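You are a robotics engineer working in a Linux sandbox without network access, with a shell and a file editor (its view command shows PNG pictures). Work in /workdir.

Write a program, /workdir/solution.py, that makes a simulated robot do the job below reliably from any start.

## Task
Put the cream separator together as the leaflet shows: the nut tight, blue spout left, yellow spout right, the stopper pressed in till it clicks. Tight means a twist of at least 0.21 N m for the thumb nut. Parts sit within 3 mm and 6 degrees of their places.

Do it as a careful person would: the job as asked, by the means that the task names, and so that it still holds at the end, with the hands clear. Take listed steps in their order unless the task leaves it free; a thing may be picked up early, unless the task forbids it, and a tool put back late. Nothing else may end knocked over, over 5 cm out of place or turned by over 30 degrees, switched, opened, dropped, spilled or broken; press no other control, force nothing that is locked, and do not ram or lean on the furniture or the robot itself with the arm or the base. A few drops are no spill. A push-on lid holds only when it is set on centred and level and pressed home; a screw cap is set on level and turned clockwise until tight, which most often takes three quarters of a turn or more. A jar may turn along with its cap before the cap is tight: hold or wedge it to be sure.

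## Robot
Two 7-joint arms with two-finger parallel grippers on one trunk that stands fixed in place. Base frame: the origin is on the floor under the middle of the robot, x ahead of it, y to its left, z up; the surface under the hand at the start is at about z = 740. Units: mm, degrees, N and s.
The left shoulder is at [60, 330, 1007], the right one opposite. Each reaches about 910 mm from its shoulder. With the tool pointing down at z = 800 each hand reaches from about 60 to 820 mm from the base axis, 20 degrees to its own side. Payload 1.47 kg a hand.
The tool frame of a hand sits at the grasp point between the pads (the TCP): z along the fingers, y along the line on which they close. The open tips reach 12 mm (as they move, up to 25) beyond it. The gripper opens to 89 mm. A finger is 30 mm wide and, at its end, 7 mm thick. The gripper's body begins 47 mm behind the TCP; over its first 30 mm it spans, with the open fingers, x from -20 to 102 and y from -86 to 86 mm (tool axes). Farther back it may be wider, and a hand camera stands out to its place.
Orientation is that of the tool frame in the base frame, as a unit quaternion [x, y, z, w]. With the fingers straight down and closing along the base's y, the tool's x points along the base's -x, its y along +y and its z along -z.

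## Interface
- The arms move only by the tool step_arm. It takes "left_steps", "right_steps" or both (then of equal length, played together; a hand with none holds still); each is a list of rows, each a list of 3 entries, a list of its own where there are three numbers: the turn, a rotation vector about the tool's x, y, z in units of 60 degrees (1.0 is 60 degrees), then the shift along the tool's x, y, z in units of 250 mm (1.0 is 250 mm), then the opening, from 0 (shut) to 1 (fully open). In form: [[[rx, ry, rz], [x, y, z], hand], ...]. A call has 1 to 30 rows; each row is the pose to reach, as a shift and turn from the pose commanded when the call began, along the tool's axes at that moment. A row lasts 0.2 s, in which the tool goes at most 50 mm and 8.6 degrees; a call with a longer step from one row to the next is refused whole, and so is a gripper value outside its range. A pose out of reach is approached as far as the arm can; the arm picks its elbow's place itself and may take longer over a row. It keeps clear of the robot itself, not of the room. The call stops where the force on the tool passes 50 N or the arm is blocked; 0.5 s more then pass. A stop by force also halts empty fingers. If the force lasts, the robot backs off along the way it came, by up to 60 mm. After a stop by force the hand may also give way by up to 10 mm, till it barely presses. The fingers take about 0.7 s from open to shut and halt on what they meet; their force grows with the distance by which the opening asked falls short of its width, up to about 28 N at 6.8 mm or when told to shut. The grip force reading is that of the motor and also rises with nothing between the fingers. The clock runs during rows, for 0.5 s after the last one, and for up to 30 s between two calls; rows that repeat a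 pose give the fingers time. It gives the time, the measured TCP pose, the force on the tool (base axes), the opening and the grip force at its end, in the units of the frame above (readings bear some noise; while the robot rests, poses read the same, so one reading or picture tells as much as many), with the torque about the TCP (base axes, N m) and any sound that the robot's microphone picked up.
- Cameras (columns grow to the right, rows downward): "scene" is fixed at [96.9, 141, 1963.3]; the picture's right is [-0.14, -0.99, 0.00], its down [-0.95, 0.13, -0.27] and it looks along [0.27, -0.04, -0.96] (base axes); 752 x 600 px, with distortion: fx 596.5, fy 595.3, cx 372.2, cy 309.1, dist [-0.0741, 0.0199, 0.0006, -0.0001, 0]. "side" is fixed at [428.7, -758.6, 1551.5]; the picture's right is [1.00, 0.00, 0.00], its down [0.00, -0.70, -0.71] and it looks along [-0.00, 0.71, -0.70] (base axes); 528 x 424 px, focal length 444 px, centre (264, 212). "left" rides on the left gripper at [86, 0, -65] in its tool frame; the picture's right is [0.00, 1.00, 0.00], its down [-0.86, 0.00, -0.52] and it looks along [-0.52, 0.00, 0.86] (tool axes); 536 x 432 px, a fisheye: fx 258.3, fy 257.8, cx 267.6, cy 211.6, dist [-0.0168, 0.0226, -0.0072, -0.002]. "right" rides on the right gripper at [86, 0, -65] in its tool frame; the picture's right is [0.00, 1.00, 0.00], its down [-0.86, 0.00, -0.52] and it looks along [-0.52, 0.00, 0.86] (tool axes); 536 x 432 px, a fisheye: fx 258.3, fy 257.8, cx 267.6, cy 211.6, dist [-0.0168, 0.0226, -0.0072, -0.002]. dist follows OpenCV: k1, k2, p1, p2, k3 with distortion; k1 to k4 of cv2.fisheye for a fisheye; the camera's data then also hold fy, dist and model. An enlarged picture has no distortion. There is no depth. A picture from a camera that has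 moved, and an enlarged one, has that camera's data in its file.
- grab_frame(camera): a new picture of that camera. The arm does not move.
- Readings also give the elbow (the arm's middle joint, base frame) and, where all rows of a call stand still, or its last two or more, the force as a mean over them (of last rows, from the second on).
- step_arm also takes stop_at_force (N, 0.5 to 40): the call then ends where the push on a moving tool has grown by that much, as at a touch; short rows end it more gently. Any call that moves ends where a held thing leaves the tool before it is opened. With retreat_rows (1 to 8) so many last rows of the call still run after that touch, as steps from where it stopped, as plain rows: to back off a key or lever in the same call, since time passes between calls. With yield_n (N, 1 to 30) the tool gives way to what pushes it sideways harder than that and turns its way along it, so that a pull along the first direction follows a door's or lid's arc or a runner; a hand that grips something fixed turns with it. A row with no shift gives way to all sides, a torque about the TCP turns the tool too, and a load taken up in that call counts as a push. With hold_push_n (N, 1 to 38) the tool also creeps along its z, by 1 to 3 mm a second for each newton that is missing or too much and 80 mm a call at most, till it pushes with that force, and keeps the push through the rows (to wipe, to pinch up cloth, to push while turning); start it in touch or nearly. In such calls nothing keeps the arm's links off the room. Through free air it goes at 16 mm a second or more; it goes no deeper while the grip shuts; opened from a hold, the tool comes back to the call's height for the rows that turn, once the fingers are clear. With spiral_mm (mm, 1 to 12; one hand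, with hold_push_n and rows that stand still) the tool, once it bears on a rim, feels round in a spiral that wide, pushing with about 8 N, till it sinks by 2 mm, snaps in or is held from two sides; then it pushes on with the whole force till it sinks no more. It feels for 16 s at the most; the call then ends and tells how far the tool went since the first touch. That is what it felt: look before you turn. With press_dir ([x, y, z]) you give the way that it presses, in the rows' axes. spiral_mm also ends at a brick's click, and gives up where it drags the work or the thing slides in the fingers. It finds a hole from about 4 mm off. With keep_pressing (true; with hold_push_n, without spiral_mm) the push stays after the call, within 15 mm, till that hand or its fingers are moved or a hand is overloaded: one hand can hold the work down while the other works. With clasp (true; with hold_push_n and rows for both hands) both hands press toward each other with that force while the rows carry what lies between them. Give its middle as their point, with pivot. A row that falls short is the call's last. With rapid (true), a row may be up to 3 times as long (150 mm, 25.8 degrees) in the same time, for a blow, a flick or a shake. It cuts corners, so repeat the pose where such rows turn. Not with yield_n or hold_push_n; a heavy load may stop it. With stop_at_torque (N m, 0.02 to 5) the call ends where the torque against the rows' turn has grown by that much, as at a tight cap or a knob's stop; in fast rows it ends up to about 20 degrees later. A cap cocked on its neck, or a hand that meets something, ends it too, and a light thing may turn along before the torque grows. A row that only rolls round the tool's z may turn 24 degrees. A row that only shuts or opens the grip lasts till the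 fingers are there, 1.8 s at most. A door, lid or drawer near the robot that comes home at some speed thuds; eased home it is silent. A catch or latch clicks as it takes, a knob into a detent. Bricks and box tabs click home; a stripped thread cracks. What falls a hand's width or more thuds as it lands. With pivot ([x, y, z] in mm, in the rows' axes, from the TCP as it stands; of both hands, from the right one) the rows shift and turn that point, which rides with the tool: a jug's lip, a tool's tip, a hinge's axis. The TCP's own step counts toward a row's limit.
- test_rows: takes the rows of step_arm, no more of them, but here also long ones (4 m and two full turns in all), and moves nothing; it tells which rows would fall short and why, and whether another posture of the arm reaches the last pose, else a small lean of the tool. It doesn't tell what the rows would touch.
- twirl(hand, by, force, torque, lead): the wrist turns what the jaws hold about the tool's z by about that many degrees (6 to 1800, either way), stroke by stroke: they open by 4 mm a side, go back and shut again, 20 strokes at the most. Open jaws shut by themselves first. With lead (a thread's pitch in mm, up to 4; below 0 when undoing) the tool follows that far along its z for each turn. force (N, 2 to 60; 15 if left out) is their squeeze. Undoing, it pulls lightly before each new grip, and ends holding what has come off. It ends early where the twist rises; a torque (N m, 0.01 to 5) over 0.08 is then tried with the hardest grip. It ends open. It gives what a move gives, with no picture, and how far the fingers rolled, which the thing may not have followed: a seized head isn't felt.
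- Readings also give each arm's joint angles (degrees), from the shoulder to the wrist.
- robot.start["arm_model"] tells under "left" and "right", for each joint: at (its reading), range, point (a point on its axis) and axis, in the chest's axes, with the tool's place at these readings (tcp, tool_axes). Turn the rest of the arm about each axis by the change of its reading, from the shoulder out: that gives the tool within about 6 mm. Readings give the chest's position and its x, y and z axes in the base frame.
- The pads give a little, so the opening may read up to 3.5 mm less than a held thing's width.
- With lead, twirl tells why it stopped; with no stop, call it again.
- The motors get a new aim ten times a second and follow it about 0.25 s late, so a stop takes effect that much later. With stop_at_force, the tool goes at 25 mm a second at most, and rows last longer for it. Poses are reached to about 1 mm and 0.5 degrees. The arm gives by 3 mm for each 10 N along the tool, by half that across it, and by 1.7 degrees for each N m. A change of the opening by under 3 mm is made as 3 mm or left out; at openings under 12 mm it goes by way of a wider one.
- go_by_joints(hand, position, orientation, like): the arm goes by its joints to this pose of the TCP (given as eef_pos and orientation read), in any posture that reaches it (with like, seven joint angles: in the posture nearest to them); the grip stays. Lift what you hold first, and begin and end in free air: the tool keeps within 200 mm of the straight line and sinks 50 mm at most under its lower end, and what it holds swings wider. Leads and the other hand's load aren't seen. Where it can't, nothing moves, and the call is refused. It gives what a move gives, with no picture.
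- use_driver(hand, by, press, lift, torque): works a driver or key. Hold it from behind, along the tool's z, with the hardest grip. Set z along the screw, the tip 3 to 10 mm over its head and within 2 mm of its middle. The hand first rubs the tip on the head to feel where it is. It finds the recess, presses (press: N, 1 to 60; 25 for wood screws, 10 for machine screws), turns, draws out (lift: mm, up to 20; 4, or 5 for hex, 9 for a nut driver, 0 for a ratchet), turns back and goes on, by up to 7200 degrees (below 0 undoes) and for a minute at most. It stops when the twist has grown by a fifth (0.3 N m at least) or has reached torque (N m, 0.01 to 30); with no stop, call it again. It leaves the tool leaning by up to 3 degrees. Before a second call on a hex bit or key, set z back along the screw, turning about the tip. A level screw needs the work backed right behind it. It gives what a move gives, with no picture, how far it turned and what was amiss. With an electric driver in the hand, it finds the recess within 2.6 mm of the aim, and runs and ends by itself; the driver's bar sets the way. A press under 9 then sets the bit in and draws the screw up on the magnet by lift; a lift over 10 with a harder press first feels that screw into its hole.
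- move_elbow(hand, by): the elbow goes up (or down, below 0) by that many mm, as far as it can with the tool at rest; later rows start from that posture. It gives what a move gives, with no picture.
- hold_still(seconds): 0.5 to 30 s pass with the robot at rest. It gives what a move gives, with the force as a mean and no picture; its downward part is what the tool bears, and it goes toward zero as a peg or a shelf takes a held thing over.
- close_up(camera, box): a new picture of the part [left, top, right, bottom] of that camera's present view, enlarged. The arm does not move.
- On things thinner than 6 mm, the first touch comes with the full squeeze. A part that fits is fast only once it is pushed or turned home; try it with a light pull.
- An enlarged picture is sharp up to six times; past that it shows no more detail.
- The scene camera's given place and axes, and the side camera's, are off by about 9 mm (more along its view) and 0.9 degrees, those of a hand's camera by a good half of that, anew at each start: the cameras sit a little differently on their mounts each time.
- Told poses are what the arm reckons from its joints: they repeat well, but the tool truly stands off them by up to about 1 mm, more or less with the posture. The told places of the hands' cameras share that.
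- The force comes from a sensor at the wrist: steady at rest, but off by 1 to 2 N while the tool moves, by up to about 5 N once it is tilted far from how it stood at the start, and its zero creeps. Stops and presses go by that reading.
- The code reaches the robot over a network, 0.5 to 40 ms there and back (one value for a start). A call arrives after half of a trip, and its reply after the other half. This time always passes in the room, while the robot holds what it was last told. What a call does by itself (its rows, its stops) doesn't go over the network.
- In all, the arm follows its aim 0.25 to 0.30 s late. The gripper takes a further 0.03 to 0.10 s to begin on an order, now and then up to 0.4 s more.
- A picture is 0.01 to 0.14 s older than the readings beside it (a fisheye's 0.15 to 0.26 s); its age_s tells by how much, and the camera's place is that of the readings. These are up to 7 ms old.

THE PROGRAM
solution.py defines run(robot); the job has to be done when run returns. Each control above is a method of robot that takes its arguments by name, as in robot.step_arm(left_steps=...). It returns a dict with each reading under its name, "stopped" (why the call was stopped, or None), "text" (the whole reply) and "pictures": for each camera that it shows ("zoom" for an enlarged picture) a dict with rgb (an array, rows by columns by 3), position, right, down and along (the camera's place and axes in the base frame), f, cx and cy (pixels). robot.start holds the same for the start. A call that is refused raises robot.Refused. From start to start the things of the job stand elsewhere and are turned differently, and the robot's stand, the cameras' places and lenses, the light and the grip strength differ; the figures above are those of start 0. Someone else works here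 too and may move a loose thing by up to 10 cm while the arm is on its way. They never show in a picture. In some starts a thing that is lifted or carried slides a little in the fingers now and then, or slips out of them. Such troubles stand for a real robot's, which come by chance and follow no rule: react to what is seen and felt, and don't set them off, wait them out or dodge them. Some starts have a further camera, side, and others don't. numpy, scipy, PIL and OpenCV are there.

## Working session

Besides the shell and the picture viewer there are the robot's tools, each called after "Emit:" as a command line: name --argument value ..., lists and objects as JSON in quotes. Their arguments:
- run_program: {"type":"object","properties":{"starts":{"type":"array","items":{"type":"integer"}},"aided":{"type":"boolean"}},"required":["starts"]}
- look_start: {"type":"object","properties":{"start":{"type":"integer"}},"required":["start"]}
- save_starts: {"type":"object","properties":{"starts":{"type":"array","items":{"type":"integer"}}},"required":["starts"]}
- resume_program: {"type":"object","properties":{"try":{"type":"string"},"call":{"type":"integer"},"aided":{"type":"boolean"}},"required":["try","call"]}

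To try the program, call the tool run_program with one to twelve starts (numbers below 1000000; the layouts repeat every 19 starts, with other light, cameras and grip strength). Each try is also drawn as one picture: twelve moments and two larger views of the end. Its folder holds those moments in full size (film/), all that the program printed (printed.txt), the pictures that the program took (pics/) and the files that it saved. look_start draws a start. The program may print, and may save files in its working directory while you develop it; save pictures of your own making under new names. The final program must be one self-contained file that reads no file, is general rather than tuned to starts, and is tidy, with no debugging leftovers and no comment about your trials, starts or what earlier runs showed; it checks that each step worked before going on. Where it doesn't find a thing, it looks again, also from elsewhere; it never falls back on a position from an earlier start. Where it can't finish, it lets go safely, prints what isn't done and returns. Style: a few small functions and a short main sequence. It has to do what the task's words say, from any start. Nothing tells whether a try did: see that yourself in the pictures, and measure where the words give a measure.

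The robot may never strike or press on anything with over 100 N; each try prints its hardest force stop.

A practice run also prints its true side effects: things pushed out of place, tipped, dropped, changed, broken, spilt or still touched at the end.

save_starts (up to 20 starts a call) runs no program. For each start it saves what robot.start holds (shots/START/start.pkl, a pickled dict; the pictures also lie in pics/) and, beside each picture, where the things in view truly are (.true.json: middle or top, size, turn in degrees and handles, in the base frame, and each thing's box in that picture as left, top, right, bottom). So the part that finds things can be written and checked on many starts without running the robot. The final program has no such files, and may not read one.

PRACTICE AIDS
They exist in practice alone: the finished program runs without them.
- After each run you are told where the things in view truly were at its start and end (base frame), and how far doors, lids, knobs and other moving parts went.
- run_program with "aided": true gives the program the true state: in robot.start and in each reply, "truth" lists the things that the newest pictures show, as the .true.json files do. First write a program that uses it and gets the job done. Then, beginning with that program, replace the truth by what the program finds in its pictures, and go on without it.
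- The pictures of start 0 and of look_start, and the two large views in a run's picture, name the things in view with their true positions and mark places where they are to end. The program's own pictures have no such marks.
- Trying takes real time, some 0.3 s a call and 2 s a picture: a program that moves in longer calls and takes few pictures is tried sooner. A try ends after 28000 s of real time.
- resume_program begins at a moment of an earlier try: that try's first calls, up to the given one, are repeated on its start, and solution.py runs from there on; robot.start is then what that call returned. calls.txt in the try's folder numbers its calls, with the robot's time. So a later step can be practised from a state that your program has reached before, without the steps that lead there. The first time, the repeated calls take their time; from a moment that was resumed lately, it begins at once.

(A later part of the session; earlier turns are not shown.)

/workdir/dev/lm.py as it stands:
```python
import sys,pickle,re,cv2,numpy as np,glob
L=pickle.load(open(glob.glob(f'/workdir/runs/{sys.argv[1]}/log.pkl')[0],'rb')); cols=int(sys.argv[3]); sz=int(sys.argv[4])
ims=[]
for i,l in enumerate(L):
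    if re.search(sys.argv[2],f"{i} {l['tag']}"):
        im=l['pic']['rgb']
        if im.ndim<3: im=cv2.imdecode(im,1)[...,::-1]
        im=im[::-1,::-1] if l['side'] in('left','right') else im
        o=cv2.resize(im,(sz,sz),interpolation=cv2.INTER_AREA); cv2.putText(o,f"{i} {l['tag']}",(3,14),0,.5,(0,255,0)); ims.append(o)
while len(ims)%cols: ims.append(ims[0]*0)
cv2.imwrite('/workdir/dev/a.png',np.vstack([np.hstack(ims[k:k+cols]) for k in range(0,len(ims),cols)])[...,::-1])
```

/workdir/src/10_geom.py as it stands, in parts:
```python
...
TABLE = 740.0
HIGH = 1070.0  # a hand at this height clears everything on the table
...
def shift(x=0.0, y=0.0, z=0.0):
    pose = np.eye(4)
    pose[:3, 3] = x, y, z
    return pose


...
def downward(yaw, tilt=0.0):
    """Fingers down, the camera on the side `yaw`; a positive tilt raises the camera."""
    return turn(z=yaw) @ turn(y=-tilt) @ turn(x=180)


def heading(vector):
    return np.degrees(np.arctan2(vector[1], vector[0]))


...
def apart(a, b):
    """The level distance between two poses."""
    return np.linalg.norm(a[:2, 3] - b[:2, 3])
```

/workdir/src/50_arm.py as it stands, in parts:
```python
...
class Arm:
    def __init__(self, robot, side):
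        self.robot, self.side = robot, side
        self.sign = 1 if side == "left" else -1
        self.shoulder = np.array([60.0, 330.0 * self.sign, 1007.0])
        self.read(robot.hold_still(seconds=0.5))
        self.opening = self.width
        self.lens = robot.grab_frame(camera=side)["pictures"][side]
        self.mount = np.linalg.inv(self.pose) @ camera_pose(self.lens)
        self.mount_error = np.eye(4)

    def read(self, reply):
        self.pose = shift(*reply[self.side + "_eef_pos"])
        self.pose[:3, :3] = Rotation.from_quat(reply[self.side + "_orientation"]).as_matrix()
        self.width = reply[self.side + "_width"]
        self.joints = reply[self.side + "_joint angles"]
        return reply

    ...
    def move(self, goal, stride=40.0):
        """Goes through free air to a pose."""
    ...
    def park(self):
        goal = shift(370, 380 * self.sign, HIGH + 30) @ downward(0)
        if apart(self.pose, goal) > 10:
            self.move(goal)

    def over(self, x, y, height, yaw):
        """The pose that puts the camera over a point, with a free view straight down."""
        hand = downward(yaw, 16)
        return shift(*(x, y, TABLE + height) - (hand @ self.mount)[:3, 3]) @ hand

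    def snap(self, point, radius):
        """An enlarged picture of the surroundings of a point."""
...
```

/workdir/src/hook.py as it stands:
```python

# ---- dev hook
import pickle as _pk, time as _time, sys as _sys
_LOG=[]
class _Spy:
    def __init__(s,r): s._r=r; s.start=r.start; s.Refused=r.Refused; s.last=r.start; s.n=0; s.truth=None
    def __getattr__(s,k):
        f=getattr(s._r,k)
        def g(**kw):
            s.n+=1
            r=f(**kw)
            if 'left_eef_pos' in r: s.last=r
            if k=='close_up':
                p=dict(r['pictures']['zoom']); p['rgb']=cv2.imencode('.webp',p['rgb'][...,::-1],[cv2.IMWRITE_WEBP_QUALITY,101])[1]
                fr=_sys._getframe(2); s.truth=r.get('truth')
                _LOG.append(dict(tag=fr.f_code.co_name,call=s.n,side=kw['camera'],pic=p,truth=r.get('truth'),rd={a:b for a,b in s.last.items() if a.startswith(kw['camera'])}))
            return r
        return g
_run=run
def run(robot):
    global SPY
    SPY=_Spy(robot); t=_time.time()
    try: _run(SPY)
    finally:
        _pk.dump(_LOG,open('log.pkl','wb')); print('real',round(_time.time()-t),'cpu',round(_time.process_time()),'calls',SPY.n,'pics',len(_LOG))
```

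View /workdir/dev/a.png

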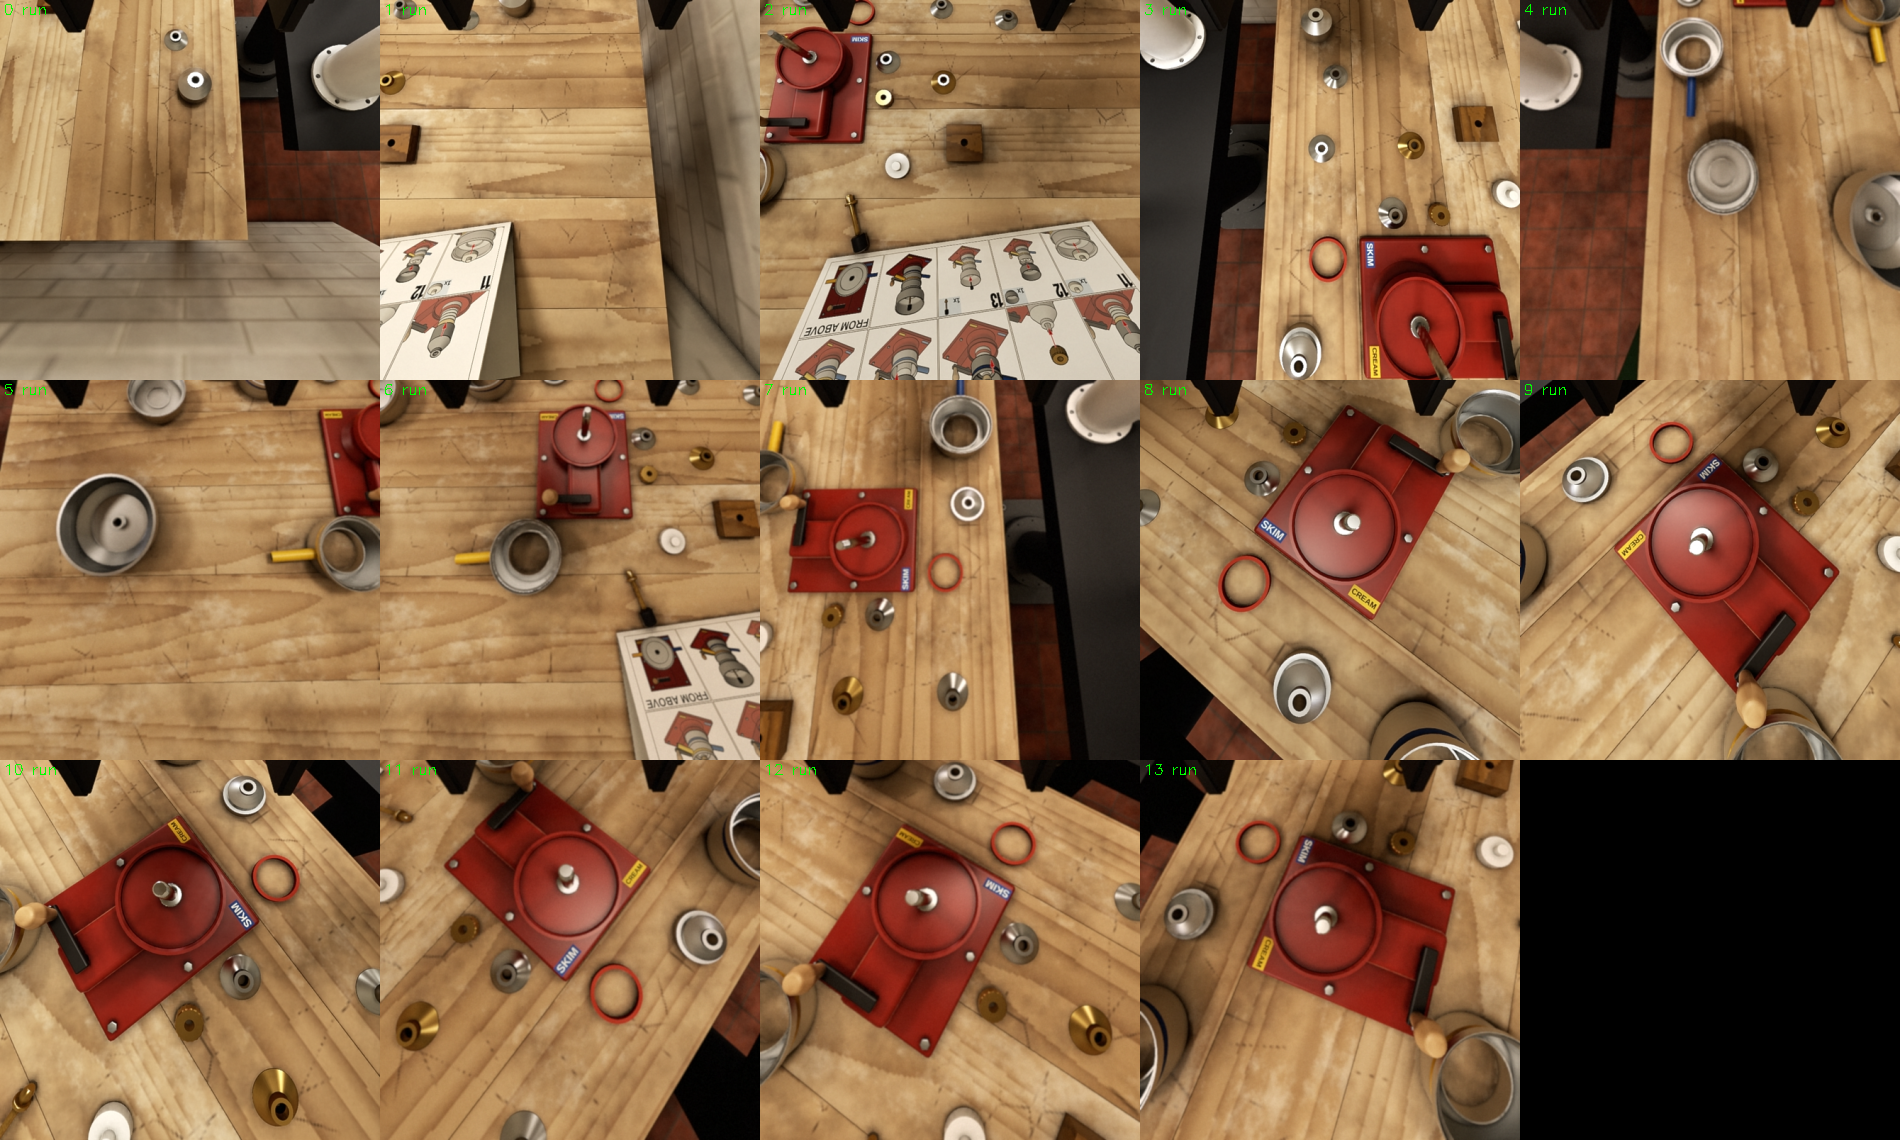

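```bash
cd /workdir && python - <<'E'
s=open('src/50_arm.py').read()
s=s.replace('''        goal = shift(370, 380 * self.sign, HIGH + 30) @ downward(0)
        if apart(self.pose, goal) > 10:
            self.move(goal)
''','''        if apart(self.pose, self.home) > 10:
            self.move(self.home)
''').replace('''        self.read(robot.hold_still(seconds=0.5))
        self.opening''','''        self.home = shift(400, self.shoulder[1], HIGH) @ downward(0)
        self.read(robot.hold_still(seconds=0.5))
        self.opening''')
open('src/50_arm.py','w').write(s)
E
cat > dev/e1.py <<'E'
def camera_pose(d):
    p=shift(*d['position']); p[:3,:3]=np.array([d['right'],d['down'],d['along']]).T; return p
class Picture:
    def __init__(s,d,arm): s.d=d
def run(robot):
    arms=[Arm(robot,s) for s in('left','right')]
    for a in arms: a.park()
    a=arms[0]; a.move(a.over(470,50,410,-90)); d=a.snap([470,50,TABLE],250).d
    c=d['rgb'].astype(float); m=((c[...,0]>2.2*c[...,1])&(c[...,0]>50)).astype(np.uint8)
    v,u=np.nonzero(cv2.erode(m,np.ones((7,7))))
    ray=np.c_[(u-d['cx'])/d['f'],(v-d['cy'])/d['f'],u*0+1]@camera_pose(d)[:3,:3].T
    P=d['position']+ray*((760-d['position'][2])/ray[:,2:]); P=P[P[:,0]>290]
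    bx,by=np.percentile(P,[2,98],0).mean(0)[:2]-(36,0); E=[]
    for a in arms: a.home[1,3]=a.sign*max(330,a.sign*by+370)
    for a in arms:
        for x,y,yaw in((-80,160,-90),(150,160,0),(150,400,0),(-80,400,90)):
            x+=bx; y=by+y*a.sign
            try: a.move(a.over(x,y,400,yaw*a.sign))
            except Trouble as e: print(e,x,y)
            a.snap([x,y,TABLE],215); E.append(robot.last['left_elbow'][1])
        az=heading(np.array([bx,by,0])-a.shoulder)
        for t in(100,0,-100):
            v=a.over(bx,by,270,az+t*a.sign); v[:2,3]+=50*v[:2,0]
            try: a.move(v)
            except Trouble as e: print(e,t)
            a.snap([bx,by,TABLE+30],140); E.append(robot.last['left_elbow'][1])
        a.park(); E.append(robot.last['left_elbow'][1])
    print('base',round(bx),round(by),'elbow',max(E),robot.start['left_elbow'][1])
E
cat src/10_geom.py src/50_arm.py dev/e1.py src/hook.py > solution.py; python -c "import solution"
```

```text
(no output)
```

Emit:
run_program --starts '[19,20,25,27,29,32,34,40,49]' --aided true

```text
start 19: the program ran to its end; ended at 84 s after 56 calls; force stops 0; side effects: none; picture: runs/014_start19/film.png
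truly, at the start (base frame, mm): bowl foot middle [315.0, 180.0, 755.0], turned -111.0 degrees; rubber ring middle [369.0, 333.0, 744.0], turned 68.0 degrees; steel cone middle [432.0, 590.0, 749.0], turned -4.0 degrees; steel cone middle [719.0, 162.0, 749.0], turned -12.0 degrees; steel cone middle [404.0, 440.0, 749.0], turned 84.0 degrees; brass cone middle [468.0, 362.0, 749.0], turned 35.0 degrees; bowl hood middle [256.0, 294.0, 768.0], turned 64.0 degrees; blue spout middle [334.0, -36.0, 765.0], turned 105.0 degrees; yellow spout middle [488.0, -131.0, 764.0], turned -90.0 degrees; float chamber middle [405.0, -345.0, 761.0], turned 105.0 degrees; milk float middle [272.0, 439.0, 751.0], turned 55.0 degrees; milk tank middle [651.0, -259.0, 777.0], turned 70.0 degrees; thumb nut middle [420.0, 211.0, 747.0], turned 137.0 degrees; tank stopper middle [684.0, 109.0, 750.0], turned -57.0 degrees; tap block middle [570.0, 360.0, 751.0], turned -90.0 degrees
truly, at the end (base frame, mm): bowl foot middle [315.0, 180.0, 755.0], turned -111.0 degrees; rubber ring middle [369.0, 333.0, 744.0], turned 68.0 degrees; steel cone middle [432.0, 590.0, 749.0], turned -4.0 degrees; steel cone middle [719.0, 162.0, 749.0], turned -12.0 degrees; steel cone middle [404.0, 440.0, 749.0], turned 84.0 degrees; brass cone middle [468.0, 362.0, 749.0], turned 35.0 degrees; bowl hood middle [256.0, 294.0, 768.0], turned 64.0 degrees; blue spout middle [334.0, -36.0, 765.0], turned 105.0 degrees; yellow spout middle [488.0, -131.0, 764.0], turned -90.0 degrees; float chamber middle [405.0, -345.0, 761.0], turned 105.0 degrees; milk float middle [272.0, 439.0, 751.0], turned 55.0 degrees; milk tank middle [651.0, -259.0, 777.0], turned 70.0 degrees; thumb nut middle [420.0, 211.0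, 747.0], turned 137.0 degrees; tank stopper middle [684.0, 109.0, 750.0], turned -57.0 degrees; tap block middle [570.0, 360.0, 751.0], turned -90.0 degrees
base 445 106 elbow 438.9 513.9
real 61 cpu 2 calls 56 pics 15

start 20: the program ran to its end; ended at 84 s after 55 calls; force stops 0; side effects: none; picture: runs/014_start20/film.png
truly, at the start (base frame, mm): bowl foot middle [374.0, 311.0, 755.0], turned 102.0 degrees; rubber ring middle [498.0, 230.0, 744.0], turned -177.0 degrees; steel cone middle [568.0, 379.0, 749.0], turned 108.0 degrees; steel cone middle [497.0, 397.0, 749.0], turned 5.0 degrees; steel cone middle [722.0, 92.0, 749.0], turned -154.0 degrees; brass cone middle [528.0, 502.0, 749.0], turned 13.0 degrees; bowl hood middle [517.0, 144.0, 768.0], turned 146.0 degrees; blue spout middle [406.0, -21.0, 765.0], turned 67.0 degrees; yellow spout middle [674.0, -180.0, 764.0], turned -35.0 degrees; float chamber middle [436.0, -478.0, 761.0], turned 148.0 degrees; milk float middle [727.0, 321.0, 751.0], turned -98.0 degrees; milk tank middle [622.0, -450.0, 777.0], turned 83.0 degrees; thumb nut middle [654.0, 141.0, 747.0], turned 55.0 degrees; tank stopper middle [734.0, 254.0, 750.0], turned 160.0 degrees
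truly, at the end (base frame, mm): bowl foot middle [374.0, 311.0, 755.0], turned 102.0 degrees; rubber ring middle [498.0, 230.0, 744.0], turned -177.0 degrees; steel cone middle [568.0, 379.0, 749.0], turned 108.0 degrees; steel cone middle [497.0, 397.0, 749.0], turned 5.0 degrees; steel cone middle [722.0, 92.0, 749.0], turned -154.0 degrees; brass cone middle [528.0, 502.0, 749.0], turned 13.0 degrees; bowl hood middle [517.0, 144.0, 768.0], turned 146.0 degrees; blue spout middle [406.0, -21.0, 765.0], turned 67.0 degrees; yellow spout middle [674.0, -180.0, 764.0], turned -35.0 degrees; float chamber middle [436.0, -478.0, 761.0], turned 148.0 degrees; milk float middle [727.0, 321.0, 751.0], turned -98.0 degrees; milk tank middle [622.0, -450.0, 777.0], turned 83.0 degrees; thumb nut middle [654.0, 141.0, 747.0], turned 55.0 degrees; tank stopper middle [734.0, 254.0, 750.0], turned 160.0 degrees
base 445 49 elbow 486.1 532.1
real 59 cpu 2 calls 55 pics 15

start 25: the program ran to its end; ended at 86 s after 56 calls; force stops 0; side effects: none; picture: runs/014_start25/film.png
truly, at the start (base frame, mm): bowl foot middle [525.0, 201.0, 755.0], turned -36.0 degrees; rubber ring middle [256.0, 435.0, 744.0], turned -52.0 degrees; steel cone middle [603.0, 79.0, 749.0], turned 43.0 degrees; steel cone middle [274.0, 44.0, 749.0], turned 75.0 degrees; steel cone middle [336.0, 284.0, 749.0], turned -167.0 degrees; brass cone middle [632.0, 362.0, 749.0], turned 108.0 degrees; bowl hood middle [489.0, 448.0, 768.0], turned -162.0 degrees; blue spout middle [324.0, -148.0, 765.0], turned -84.0 degrees; yellow spout middle [524.0, -116.0, 764.0], turned -67.0 degrees; float chamber middle [303.0, -364.0, 761.0], turned -166.0 degrees; milk float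 middle [337.0, 441.0, 751.0], turned 7.0 degrees; milk tank middle [534.0, -416.0, 777.0], turned 82.0 degrees; thumb nut middle [445.0, 214.0, 747.0], turned -76.0 degrees; tank stopper middle [634.0, 139.0, 750.0], turned -120.0 degrees
truly, at the end (base frame, mm): bowl foot middle [525.0, 201.0, 755.0], turned -36.0 degrees; rubber ring middle [256.0, 435.0, 744.0], turned -52.0 degrees; steel cone middle [603.0, 79.0, 749.0], turned 43.0 degrees; steel cone middle [274.0, 44.0, 749.0], turned 75.0 degrees; steel cone middle [336.0, 284.0, 749.0], turned -167.0 degrees; brass cone middle [632.0, 362.0, 749.0], turned 108.0 degrees; bowl hood middle [489.0, 448.0, 768.0], turned -162.0 degrees; blue spout middle [324.0, -148.0, 765.0], turned -84.0 degrees; yellow spout middle [524.0, -116.0, 764.0], turned -67.0 degrees; float chamber middle [303.0, -364.0, 761.0], turned -166.0 degrees; milk float middle [337.0, 441.0, 751.0], turned 7.0 degrees; milk tank middle [534.0, -416.0, 777.0], turned 82.0 degrees; thumb nut middle [445.0, 214.0, 747.0], turned -76.0 degrees; tank stopper middle [634.0, 139.0, 750.0], turned -120.0 degrees
base 606 72 elbow 348.8 493.9
real 61 cpu 2 calls 56 pics 15

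start 27: the program ran to its end; ended at 84 s after 56 calls; force stops 0; side effects: none; picture: runs/014_start27/film.png
truly, at the start (base frame, mm): bowl foot middle [316.0, -132.0, 755.0], turned 101.0 degrees; rubber ring middle [357.0, -43.0, 744.0], turned 103.0 degrees; steel cone middle [639.0, 93.0, 749.0], turned -116.0 degrees; steel cone middle [481.0, 71.0, 749.0], turned 97.0 degrees; steel cone middle [327.0, 381.0, 749.0], turned 157.0 degrees; brass cone middle [360.0, 117.0, 749.0], turned -2.0 degrees; bowl hood middle [461.0, 287.0, 768.0], turned 10.0 degrees; blue spout middle [392.0, -294.0, 765.0], turned -112.0 degrees; yellow spout middle [657.0, -321.0, 764.0], turned 22.0 degrees; float chamber middle [339.0, -477.0, 761.0], turned -9.0 degrees; milk float middle [492.0, 368.0, 751.0], turned 91.0 degrees; milk tank middle [543.0, -535.0, 777.0], turned -14.0 degrees; thumb nut middle [558.0, 129.0, 747.0], turned -50.0 degrees; tank stopper middle [628.0, 246.0, 750.0], turned 140.0 degrees; tap block middle [552.0, 238.0, 751.0], turned -58.0 degrees
truly, at the end (base frame, mm): bowl foot middle [316.0, -132.0, 755.0], turned 101.0 degrees; rubber ring middle [357.0, -43.0, 744.0], turned 103.0 degrees; steel cone middle [639.0, 93.0, 749.0], turned -116.0 degrees; steel cone middle [481.0, 71.0, 749.0], turned 97.0 degrees; steel cone middle [327.0, 381.0, 749.0], turned 157.0 degrees; brass cone middle [360.0, 117.0, 749.0], turned -2.0 degrees; bowl hood middle [461.0, 287.0, 768.0], turned 10.0 degrees; blue spout middle [392.0, -294.0, 765.0], turned -112.0 degrees; yellow spout middle [657.0, -321.0, 764.0], turned 22.0 degrees; float chamber middle [339.0, -477.0, 761.0], turned -9.0 degrees; milk float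 middle [492.0, 368.0, 751.0], turned 91.0 degrees; milk tank middle [543.0, -535.0, 777.0], turned -14.0 degrees; thumb nut middle [558.0, 129.0, 747.0], turned -50.0 degrees; tank stopper middle [628.0, 246.0, 750.0], turned 140.0 degrees; tap block middle [552.0, 238.0, 751.0], turned -58.0 degrees
base 497 -47 elbow 376.1 383.0
real 60 cpu 2 calls 56 pics 15

start 29: the program ran to its end; ended at 84 s after 55 calls; force stops 0; side effects: none; picture: runs/014_start29/film.png
truly, at the start (base frame, mm): bowl foot middle [636.0, 164.0, 755.0], turned -59.0 degrees; rubber ring middle [368.0, 26.0, 744.0], turned -95.0 degrees; steel cone middle [372.0, 361.0, 749.0], turned 148.0 degrees; steel cone middle [427.0, 138.0, 749.0], turned 104.0 degrees; steel cone middle [429.0, 264.0, 749.0], turned -133.0 degrees; brass cone middle [546.0, 375.0, 749.0], turned -106.0 degrees; bowl hood middle [376.0, 461.0, 768.0], turned 78.0 degrees; blue spout middle [359.0, -220.0, 765.0], turned -86.0 degrees; yellow spout middle [607.0, -132.0, 764.0], turned 6.0 degrees; float chamber middle [371.0, -476.0, 761.0], turned 117.0 degrees; milk float middle [503.0, 140.0, 751.0], turned -35.0 degrees; milk tank middle [558.0, -437.0, 777.0], turned -66.0 degrees; thumb nut middle [504.0, 301.0, 747.0], turned 127.0 degrees; tank stopper middle [599.0, 78.0, 757.0], turned 134.0 degrees
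truly, at the end (base frame, mm): bowl foot middle [636.0, 164.0, 755.0], turned -59.0 degrees; rubber ring middle [368.0, 26.0, 744.0], turned -95.0 degrees; steel cone middle [372.0, 361.0, 749.0], turned 148.0 degrees; steel cone middle [427.0, 138.0, 749.0], turned 104.0 degrees; steel cone middle [429.0, 264.0, 749.0], turned -133.0 degrees; brass cone middle [546.0, 375.0, 749.0], turned -106.0 degrees; bowl hood middle [376.0, 461.0, 768.0], turned 78.0 degrees; blue spout middle [359.0, -220.0, 765.0], turned -86.0 degrees; yellow spout middle [607.0, -132.0, 764.0], turned 6.0 degrees; float chamber middle [371.0, -476.0, 761.0], turned 117.0 degrees; milk float middle [503.0, 140.0, 751.0], turned -35.0 degrees; milk tank middle [558.0, -437.0, 777.0], turned -66.0 degrees; thumb nut middle [504.0, 301.0, 747.0], turned 127.0 degrees; tank stopper middle [599.0, 78.0, 757.0], turned 134.0 degrees; tap block middle [620.0, 260.0, 751.0], turned -90.0 degrees
base 584 34 elbow 366.9 507.1
real 59 cpu 2 calls 55 pics 15

start 32: the program ran to its end; ended at 86 s after 56 calls; force stops 0; side effects: none; picture: runs/014_start32/film.png
truly, at the start (base frame, mm): bowl foot middle [265.0, 281.0, 755.0], turned 154.0 degrees; rubber ring middle [330.0, 597.0, 744.0], turned -135.0 degrees; steel cone middle [638.0, 209.0, 749.0], turned 34.0 degrees; steel cone middle [472.0, 550.0, 749.0], turned -129.0 degrees; steel cone middle [390.0, 287.0, 749.0], turned 134.0 degrees; brass cone middle [272.0, 128.0, 749.0], turned -67.0 degrees; bowl hood middle [326.0, 393.0, 768.0], turned 163.0 degrees; blue spout middle [319.0, -69.0, 765.0], turned -66.0 degrees; yellow spout middle [675.0, 10.0, 764.0], turned -41.0 degrees; float chamber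 middle [455.0, -273.0, 761.0], turned -170.0 degrees; milk float middle [529.0, 265.0, 751.0], turned 59.0 degrees; milk tank middle [675.0, -353.0, 777.0], turned 31.0 degrees; thumb nut middle [415.0, 374.0, 747.0], turned 20.0 degrees; tank stopper middle [558.0, 415.0, 750.0], turned 127.0 degrees; tap block middle [491.0, 417.0, 751.0], turned -93.0 degrees
truly, at the end (base frame, mm): bowl foot middle [265.0, 281.0, 755.0], turned 154.0 degrees; rubber ring middle [330.0, 597.0, 744.0], turned -135.0 degrees; steel cone middle [638.0, 209.0, 749.0], turned 34.0 degrees; steel cone middle [472.0, 550.0, 749.0], turned -129.0 degrees; steel cone middle [390.0, 287.0, 749.0], turned 134.0 degrees; brass cone middle [272.0, 128.0, 749.0], turned -67.0 degrees; bowl hood middle [326.0, 393.0, 768.0], turned 163.0 degrees; blue spout middle [319.0, -69.0, 765.0], turned -66.0 degrees; yellow spout middle [675.0, 10.0, 764.0], turned -41.0 degrees; float chamber middle [455.0, -273.0, 761.0], turned -170.0 degrees; milk float middle [529.0, 265.0, 751.0], turned 59.0 degrees; milk tank middle [675.0, -353.0, 777.0], turned 31.0 degrees; thumb nut middle [415.0, 374.0, 747.0], turned 20.0 degrees; tank stopper middle [558.0, 415.0, 750.0], turned 127.0 degrees; tap block middle [491.0, 417.0, 751.0], turned -93.0 degrees
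base 543 126 elbow 365.9 264.0
real 63 cpu 2 calls 56 pics 15

start 34: the program ran to its end; ended at 81 s after 55 calls; force stops 0; side effects: none; picture: runs/014_start34/film.png
truly, at the start (base frame, mm): bowl foot middle [280.0, 7.0, 755.0], turned -129.0 degrees; rubber ring middle [325.0, -158.0, 744.0], turned -58.0 degrees; steel cone middle [385.0, 35.0, 749.0], turned 66.0 degrees; steel cone middle [378.0, 368.0, 749.0], turned 9.0 degrees; steel cone middle [289.0, 193.0, 749.0], turned 55.0 degrees; brass cone middle [634.0, -75.0, 749.0], turned -85.0 degrees; bowl hood middle [371.0, 182.0, 768.0], turned 96.0 degrees; blue spout middle [306.0, -317.0, 765.0], turned -93.0 degrees; yellow spout middle [574.0, -226.0, 764.0], turned -169.0 degrees; float chamber middle [397.0, -556.0, 761.0], turned -73.0 degrees; milk float middle [496.0, 329.0, 751.0], turned -39.0 degrees; milk tank middle [666.0, -500.0, 777.0], turned -91.0 degrees; thumb nut middle [439.0, 197.0, 747.0], turned 110.0 degrees; tank stopper middle [584.0, 31.0, 750.0], turned 43.0 degrees; tap block middle [570.0, 160.0, 751.0], turned -90.0 degrees
truly, at the end (base frame, mm): bowl foot middle [280.0, 7.0, 755.0], turned -129.0 degrees; rubber ring middle [325.0, -158.0, 744.0], turned -58.0 degrees; steel cone middle [385.0, 35.0, 749.0], turned 66.0 degrees; steel cone middle [378.0, 368.0, 749.0], turned 9.0 degrees; steel cone middle [289.0, 193.0, 749.0], turned 55.0 degrees; brass cone middle [634.0, -75.0, 749.0], turned -85.0 degrees; bowl hood middle [371.0, 182.0, 768.0], turned 96.0 degrees; blue spout middle [306.0, -317.0, 765.0], turned -93.0 degrees; yellow spout middle [574.0, -226.0, 764.0], turned -169.0 degrees; float chamber middle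 [397.0, -556.0, 761.0], turned -73.0 degrees; milk float middle [496.0, 329.0, 751.0], turned -39.0 degrees; milk tank middle [666.0, -500.0, 777.0], turned -91.0 degrees; thumb nut middle [439.0, 197.0, 747.0], turned 110.0 degrees; tank stopper middle [584.0, 31.0, 750.0], turned 43.0 degrees; tap block middle [570.0, 160.0, 751.0], turned -90.0 degrees
base 532 -58 elbow 467.0 382.0
real 59 cpu 2 calls 55 pics 15

start 40: the program ran to its end; ended at 83 s after 55 calls; force stops 0; side effects: none; picture: runs/014_start40/film.png
truly, at the start (base frame, mm): bowl foot middle [323.0, -156.0, 755.0], turned 61.0 degrees; rubber ring middle [363.0, -44.0, 744.0], turned -146.0 degrees; steel cone middle [353.0, 120.0, 749.0], turned -47.0 degrees; steel cone middle [379.0, 252.0, 749.0], turned 75.0 degrees; steel cone middle [469.0, 18.0, 749.0], turned -43.0 degrees; brass cone middle [510.0, 125.0, 749.0], turned -126.0 degrees; bowl hood middle [343.0, 350.0, 768.0], turned -161.0 degrees; blue spout middle [333.0, -322.0, 765.0], turned -91.0 degrees; yellow spout middle [675.0, -225.0, 764.0], turned -86.0 degrees; float chamber middle [385.0, -502.0, 761.0], turned -69.0 degrees; milk float middle [657.0, 48.0, 751.0], turned 136.0 degrees; milk tank middle [622.0, -566.0, 777.0], turned 163.0 degrees; thumb nut middle [541.0, 17.0, 747.0], turned -43.0 degrees; tank stopper middle [741.0, -15.0, 750.0], turned -83.0 degrees; tap block middle [620.0, 160.0, 751.0], turned -90.0 degrees
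truly, at the end (base frame, mm): bowl foot middle [323.0, -156.0, 755.0], turned 61.0 degrees; rubber ring middle [363.0, -44.0, 744.0], turned -146.0 degrees; steel cone middle [353.0, 120.0, 749.0], turned -47.0 degrees; steel cone middle [379.0, 252.0, 749.0], turned 75.0 degrees; steel cone middle [469.0, 18.0, 749.0], turned -43.0 degrees; brass cone middle [510.0, 125.0, 749.0], turned -126.0 degrees; bowl hood middle [343.0, 350.0, 768.0], turned -161.0 degrees; blue spout middle [333.0, -322.0, 765.0], turned -91.0 degrees; yellow spout middle [675.0, -225.0, 764.0], turned -86.0 degrees; float chamber middle [385.0, -502.0, 761.0], turned -69.0 degrees; milk float middle [657.0, 48.0, 751.0], turned 136.0 degrees; milk tank middle [622.0, -566.0, 777.0], turned 163.0 degrees; thumb nut middle [541.0, 17.0, 747.0], turned -43.0 degrees; tank stopper middle [741.0, -15.0, 750.0], turned -83.0 degrees; tap block middle [620.0, 160.0, 751.0], turned -90.0 degrees
base 479 -97 elbow 490.2 366.0
real 59 cpu 2 calls 55 pics 15

start 49: the program ran to its end; ended at 86 s after 55 calls; force stops 0; side effects: none; picture: runs/014_start49/film.png
truly, at the start (base frame, mm): bowl foot middle [477.0, 21.0, 755.0], turned -137.0 degrees; rubber ring middle [491.0, 174.0, 744.0], turned -80.0 degrees; steel cone middle [433.0, 338.0, 749.0], turned 23.0 degrees; steel cone middle [488.0, -128.0, 749.0], turned -109.0 degrees; steel cone middle [763.0, 143.0, 749.0], turned 40.0 degrees; brass cone middle [795.0, -109.0, 749.0], turned 21.0 degrees; bowl hood middle [575.0, 304.0, 768.0], turned 6.0 degrees; blue spout middle [492.0, -303.0, 765.0], turned -113.0 degrees; yellow spout middle [680.0, -375.0, 764.0], turned -1.0 degrees; float chamber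 middle [478.0, -500.0, 761.0], turned 1.0 degrees; milk float middle [735.0, 379.0, 751.0], turned 86.0 degrees; milk tank middle [665.0, -549.0, 777.0], turned -98.0 degrees; thumb nut middle [653.0, 223.0, 747.0], turned -77.0 degrees; tank stopper middle [627.0, 110.0, 792.0], turned -123.0 degrees; tap block middle [627.0, 110.0, 751.0], turned -123.0 degrees
truly, at the end (base frame, mm): bowl foot middle [477.0, 21.0, 755.0], turned -137.0 degrees; rubber ring middle [491.0, 174.0, 744.0], turned -80.0 degrees; steel cone middle [433.0, 338.0, 749.0], turned 23.0 degrees; steel cone middle [488.0, -128.0, 749.0], turned -109.0 degrees; steel cone middle [763.0, 143.0, 749.0], turned 40.0 degrees; brass cone middle [795.0, -109.0, 749.0], turned 21.0 degrees; bowl hood middle [575.0, 304.0, 768.0], turned 6.0 degrees; blue spout middle [492.0, -303.0, 765.0], turned -113.0 degrees; yellow spout middle [680.0, -375.0, 764.0], turned -1.0 degrees; float chamber middle [478.0, -500.0, 761.0], turned 1.0 degrees; milk float middle [735.0, 379.0, 751.0], turned 86.0 degrees; milk tank middle [665.0, -549.0, 777.0], turned -98.0 degrees; thumb nut middle [653.0, 223.0, 747.0], turned -77.0 degrees; tank stopper middle [627.0, 110.0, 792.0], turned -123.0 degrees
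base 475 48 elbow 364.1 363.9
real 63 cpu 2 calls 55 pics 15
```

```bash
cd /workdir && ls -la --time-style=full-iso runs/014*/log.pkl | awk '{print $7,$9}' && python - <<'E'
import pickle,glob,cv2,numpy as np
rows=[]
for f in sorted(glob.glob('runs/014*/log.pkl')):
    L=pickle.load(open(f,'rb'))
    ims=[cv2.resize(cv2.imdecode(L[k]['pic']['rgb'],1),(300,300),interpolation=cv2.INTER_AREA) for k in(0,3)]
    cv2.putText(ims[0],f[14:16],(3,24),0,.8,(0,255,0),2); rows.append(np.hstack(ims))
cv2.imwrite('dev/a.png',np.vstack([np.hstack(rows[k:k+3]) for k in(0,3,6)]))
E
```

```text
00:55:25.721192779 runs/014_start19/log.pkl
00:55:40.265193311 runs/014_start20/log.pkl
00:55:41.489193356 runs/014_start25/log.pkl
00:55:54.731109551 runs/014_start27/log.pkl
00:55:38.793193257 runs/014_start29/log.pkl
00:55:27.997935755 runs/014_start32/log.pkl
00:55:38.793193257 runs/014_start34/log.pkl
00:55:24.137192721 runs/014_start40/log.pkl
00:55:27.201192833 runs/014_start49/log.pkl
```

View /workdir/dev/a.png

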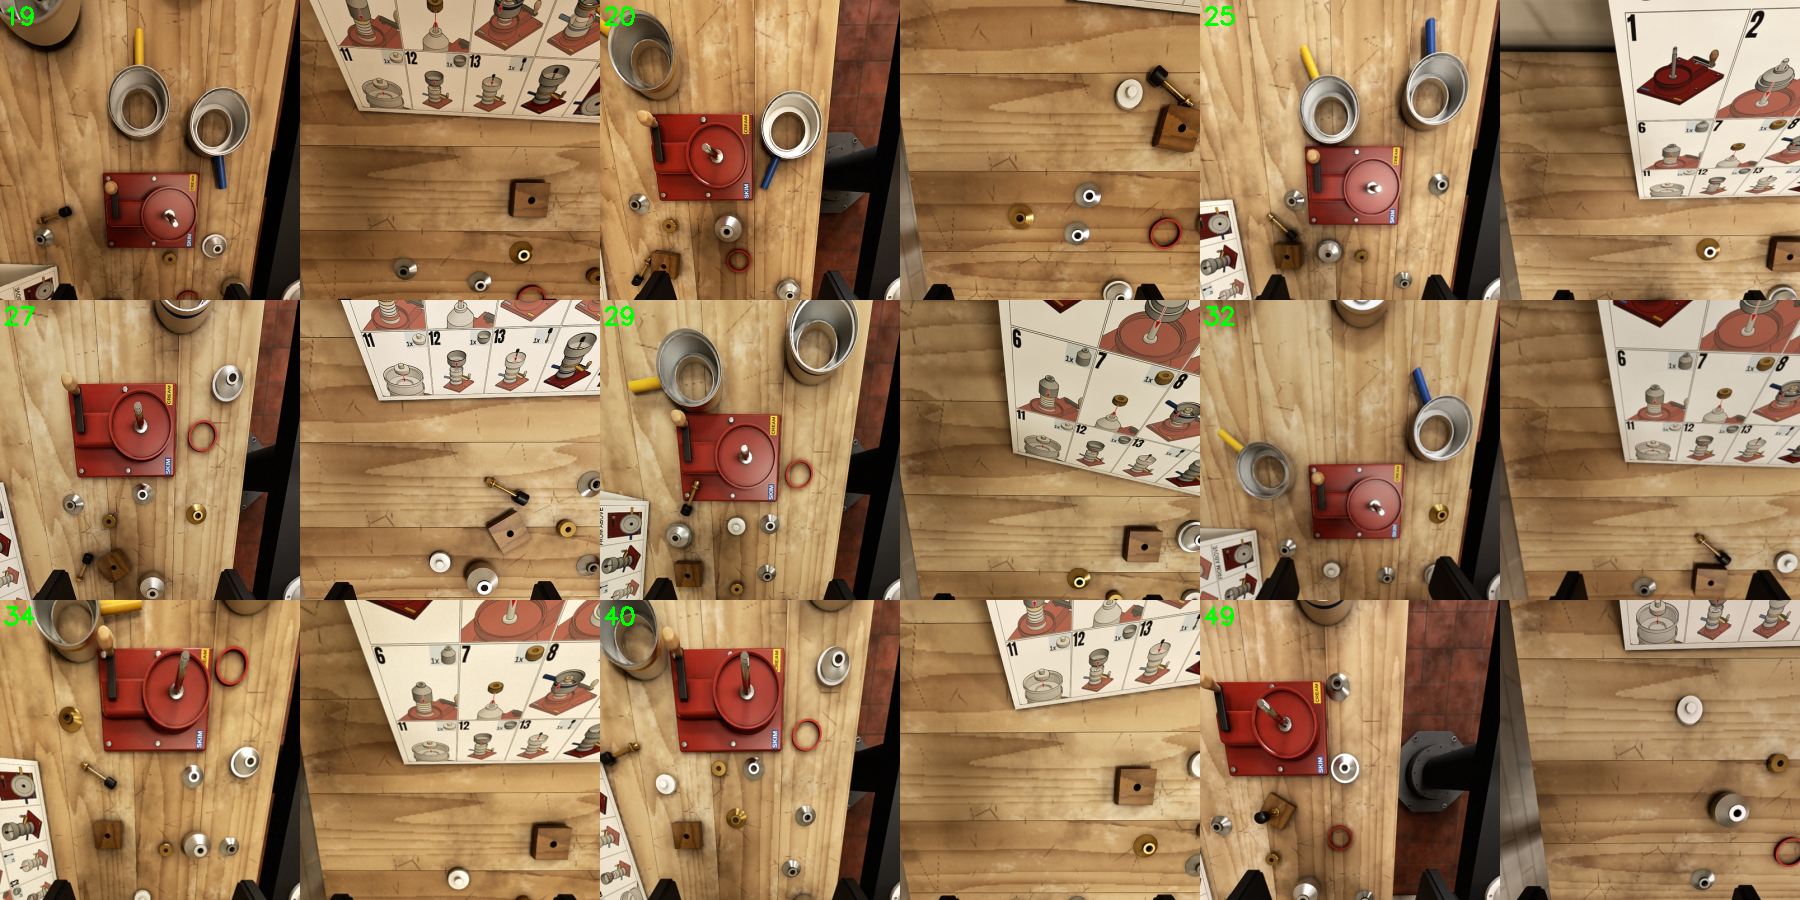

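```bash
cd /workdir && python dev/lm.py '005*' '^(70|71|72|74|75|76|78|79|80|82|83|84) ' 6 320
```

```text
(no output)
```

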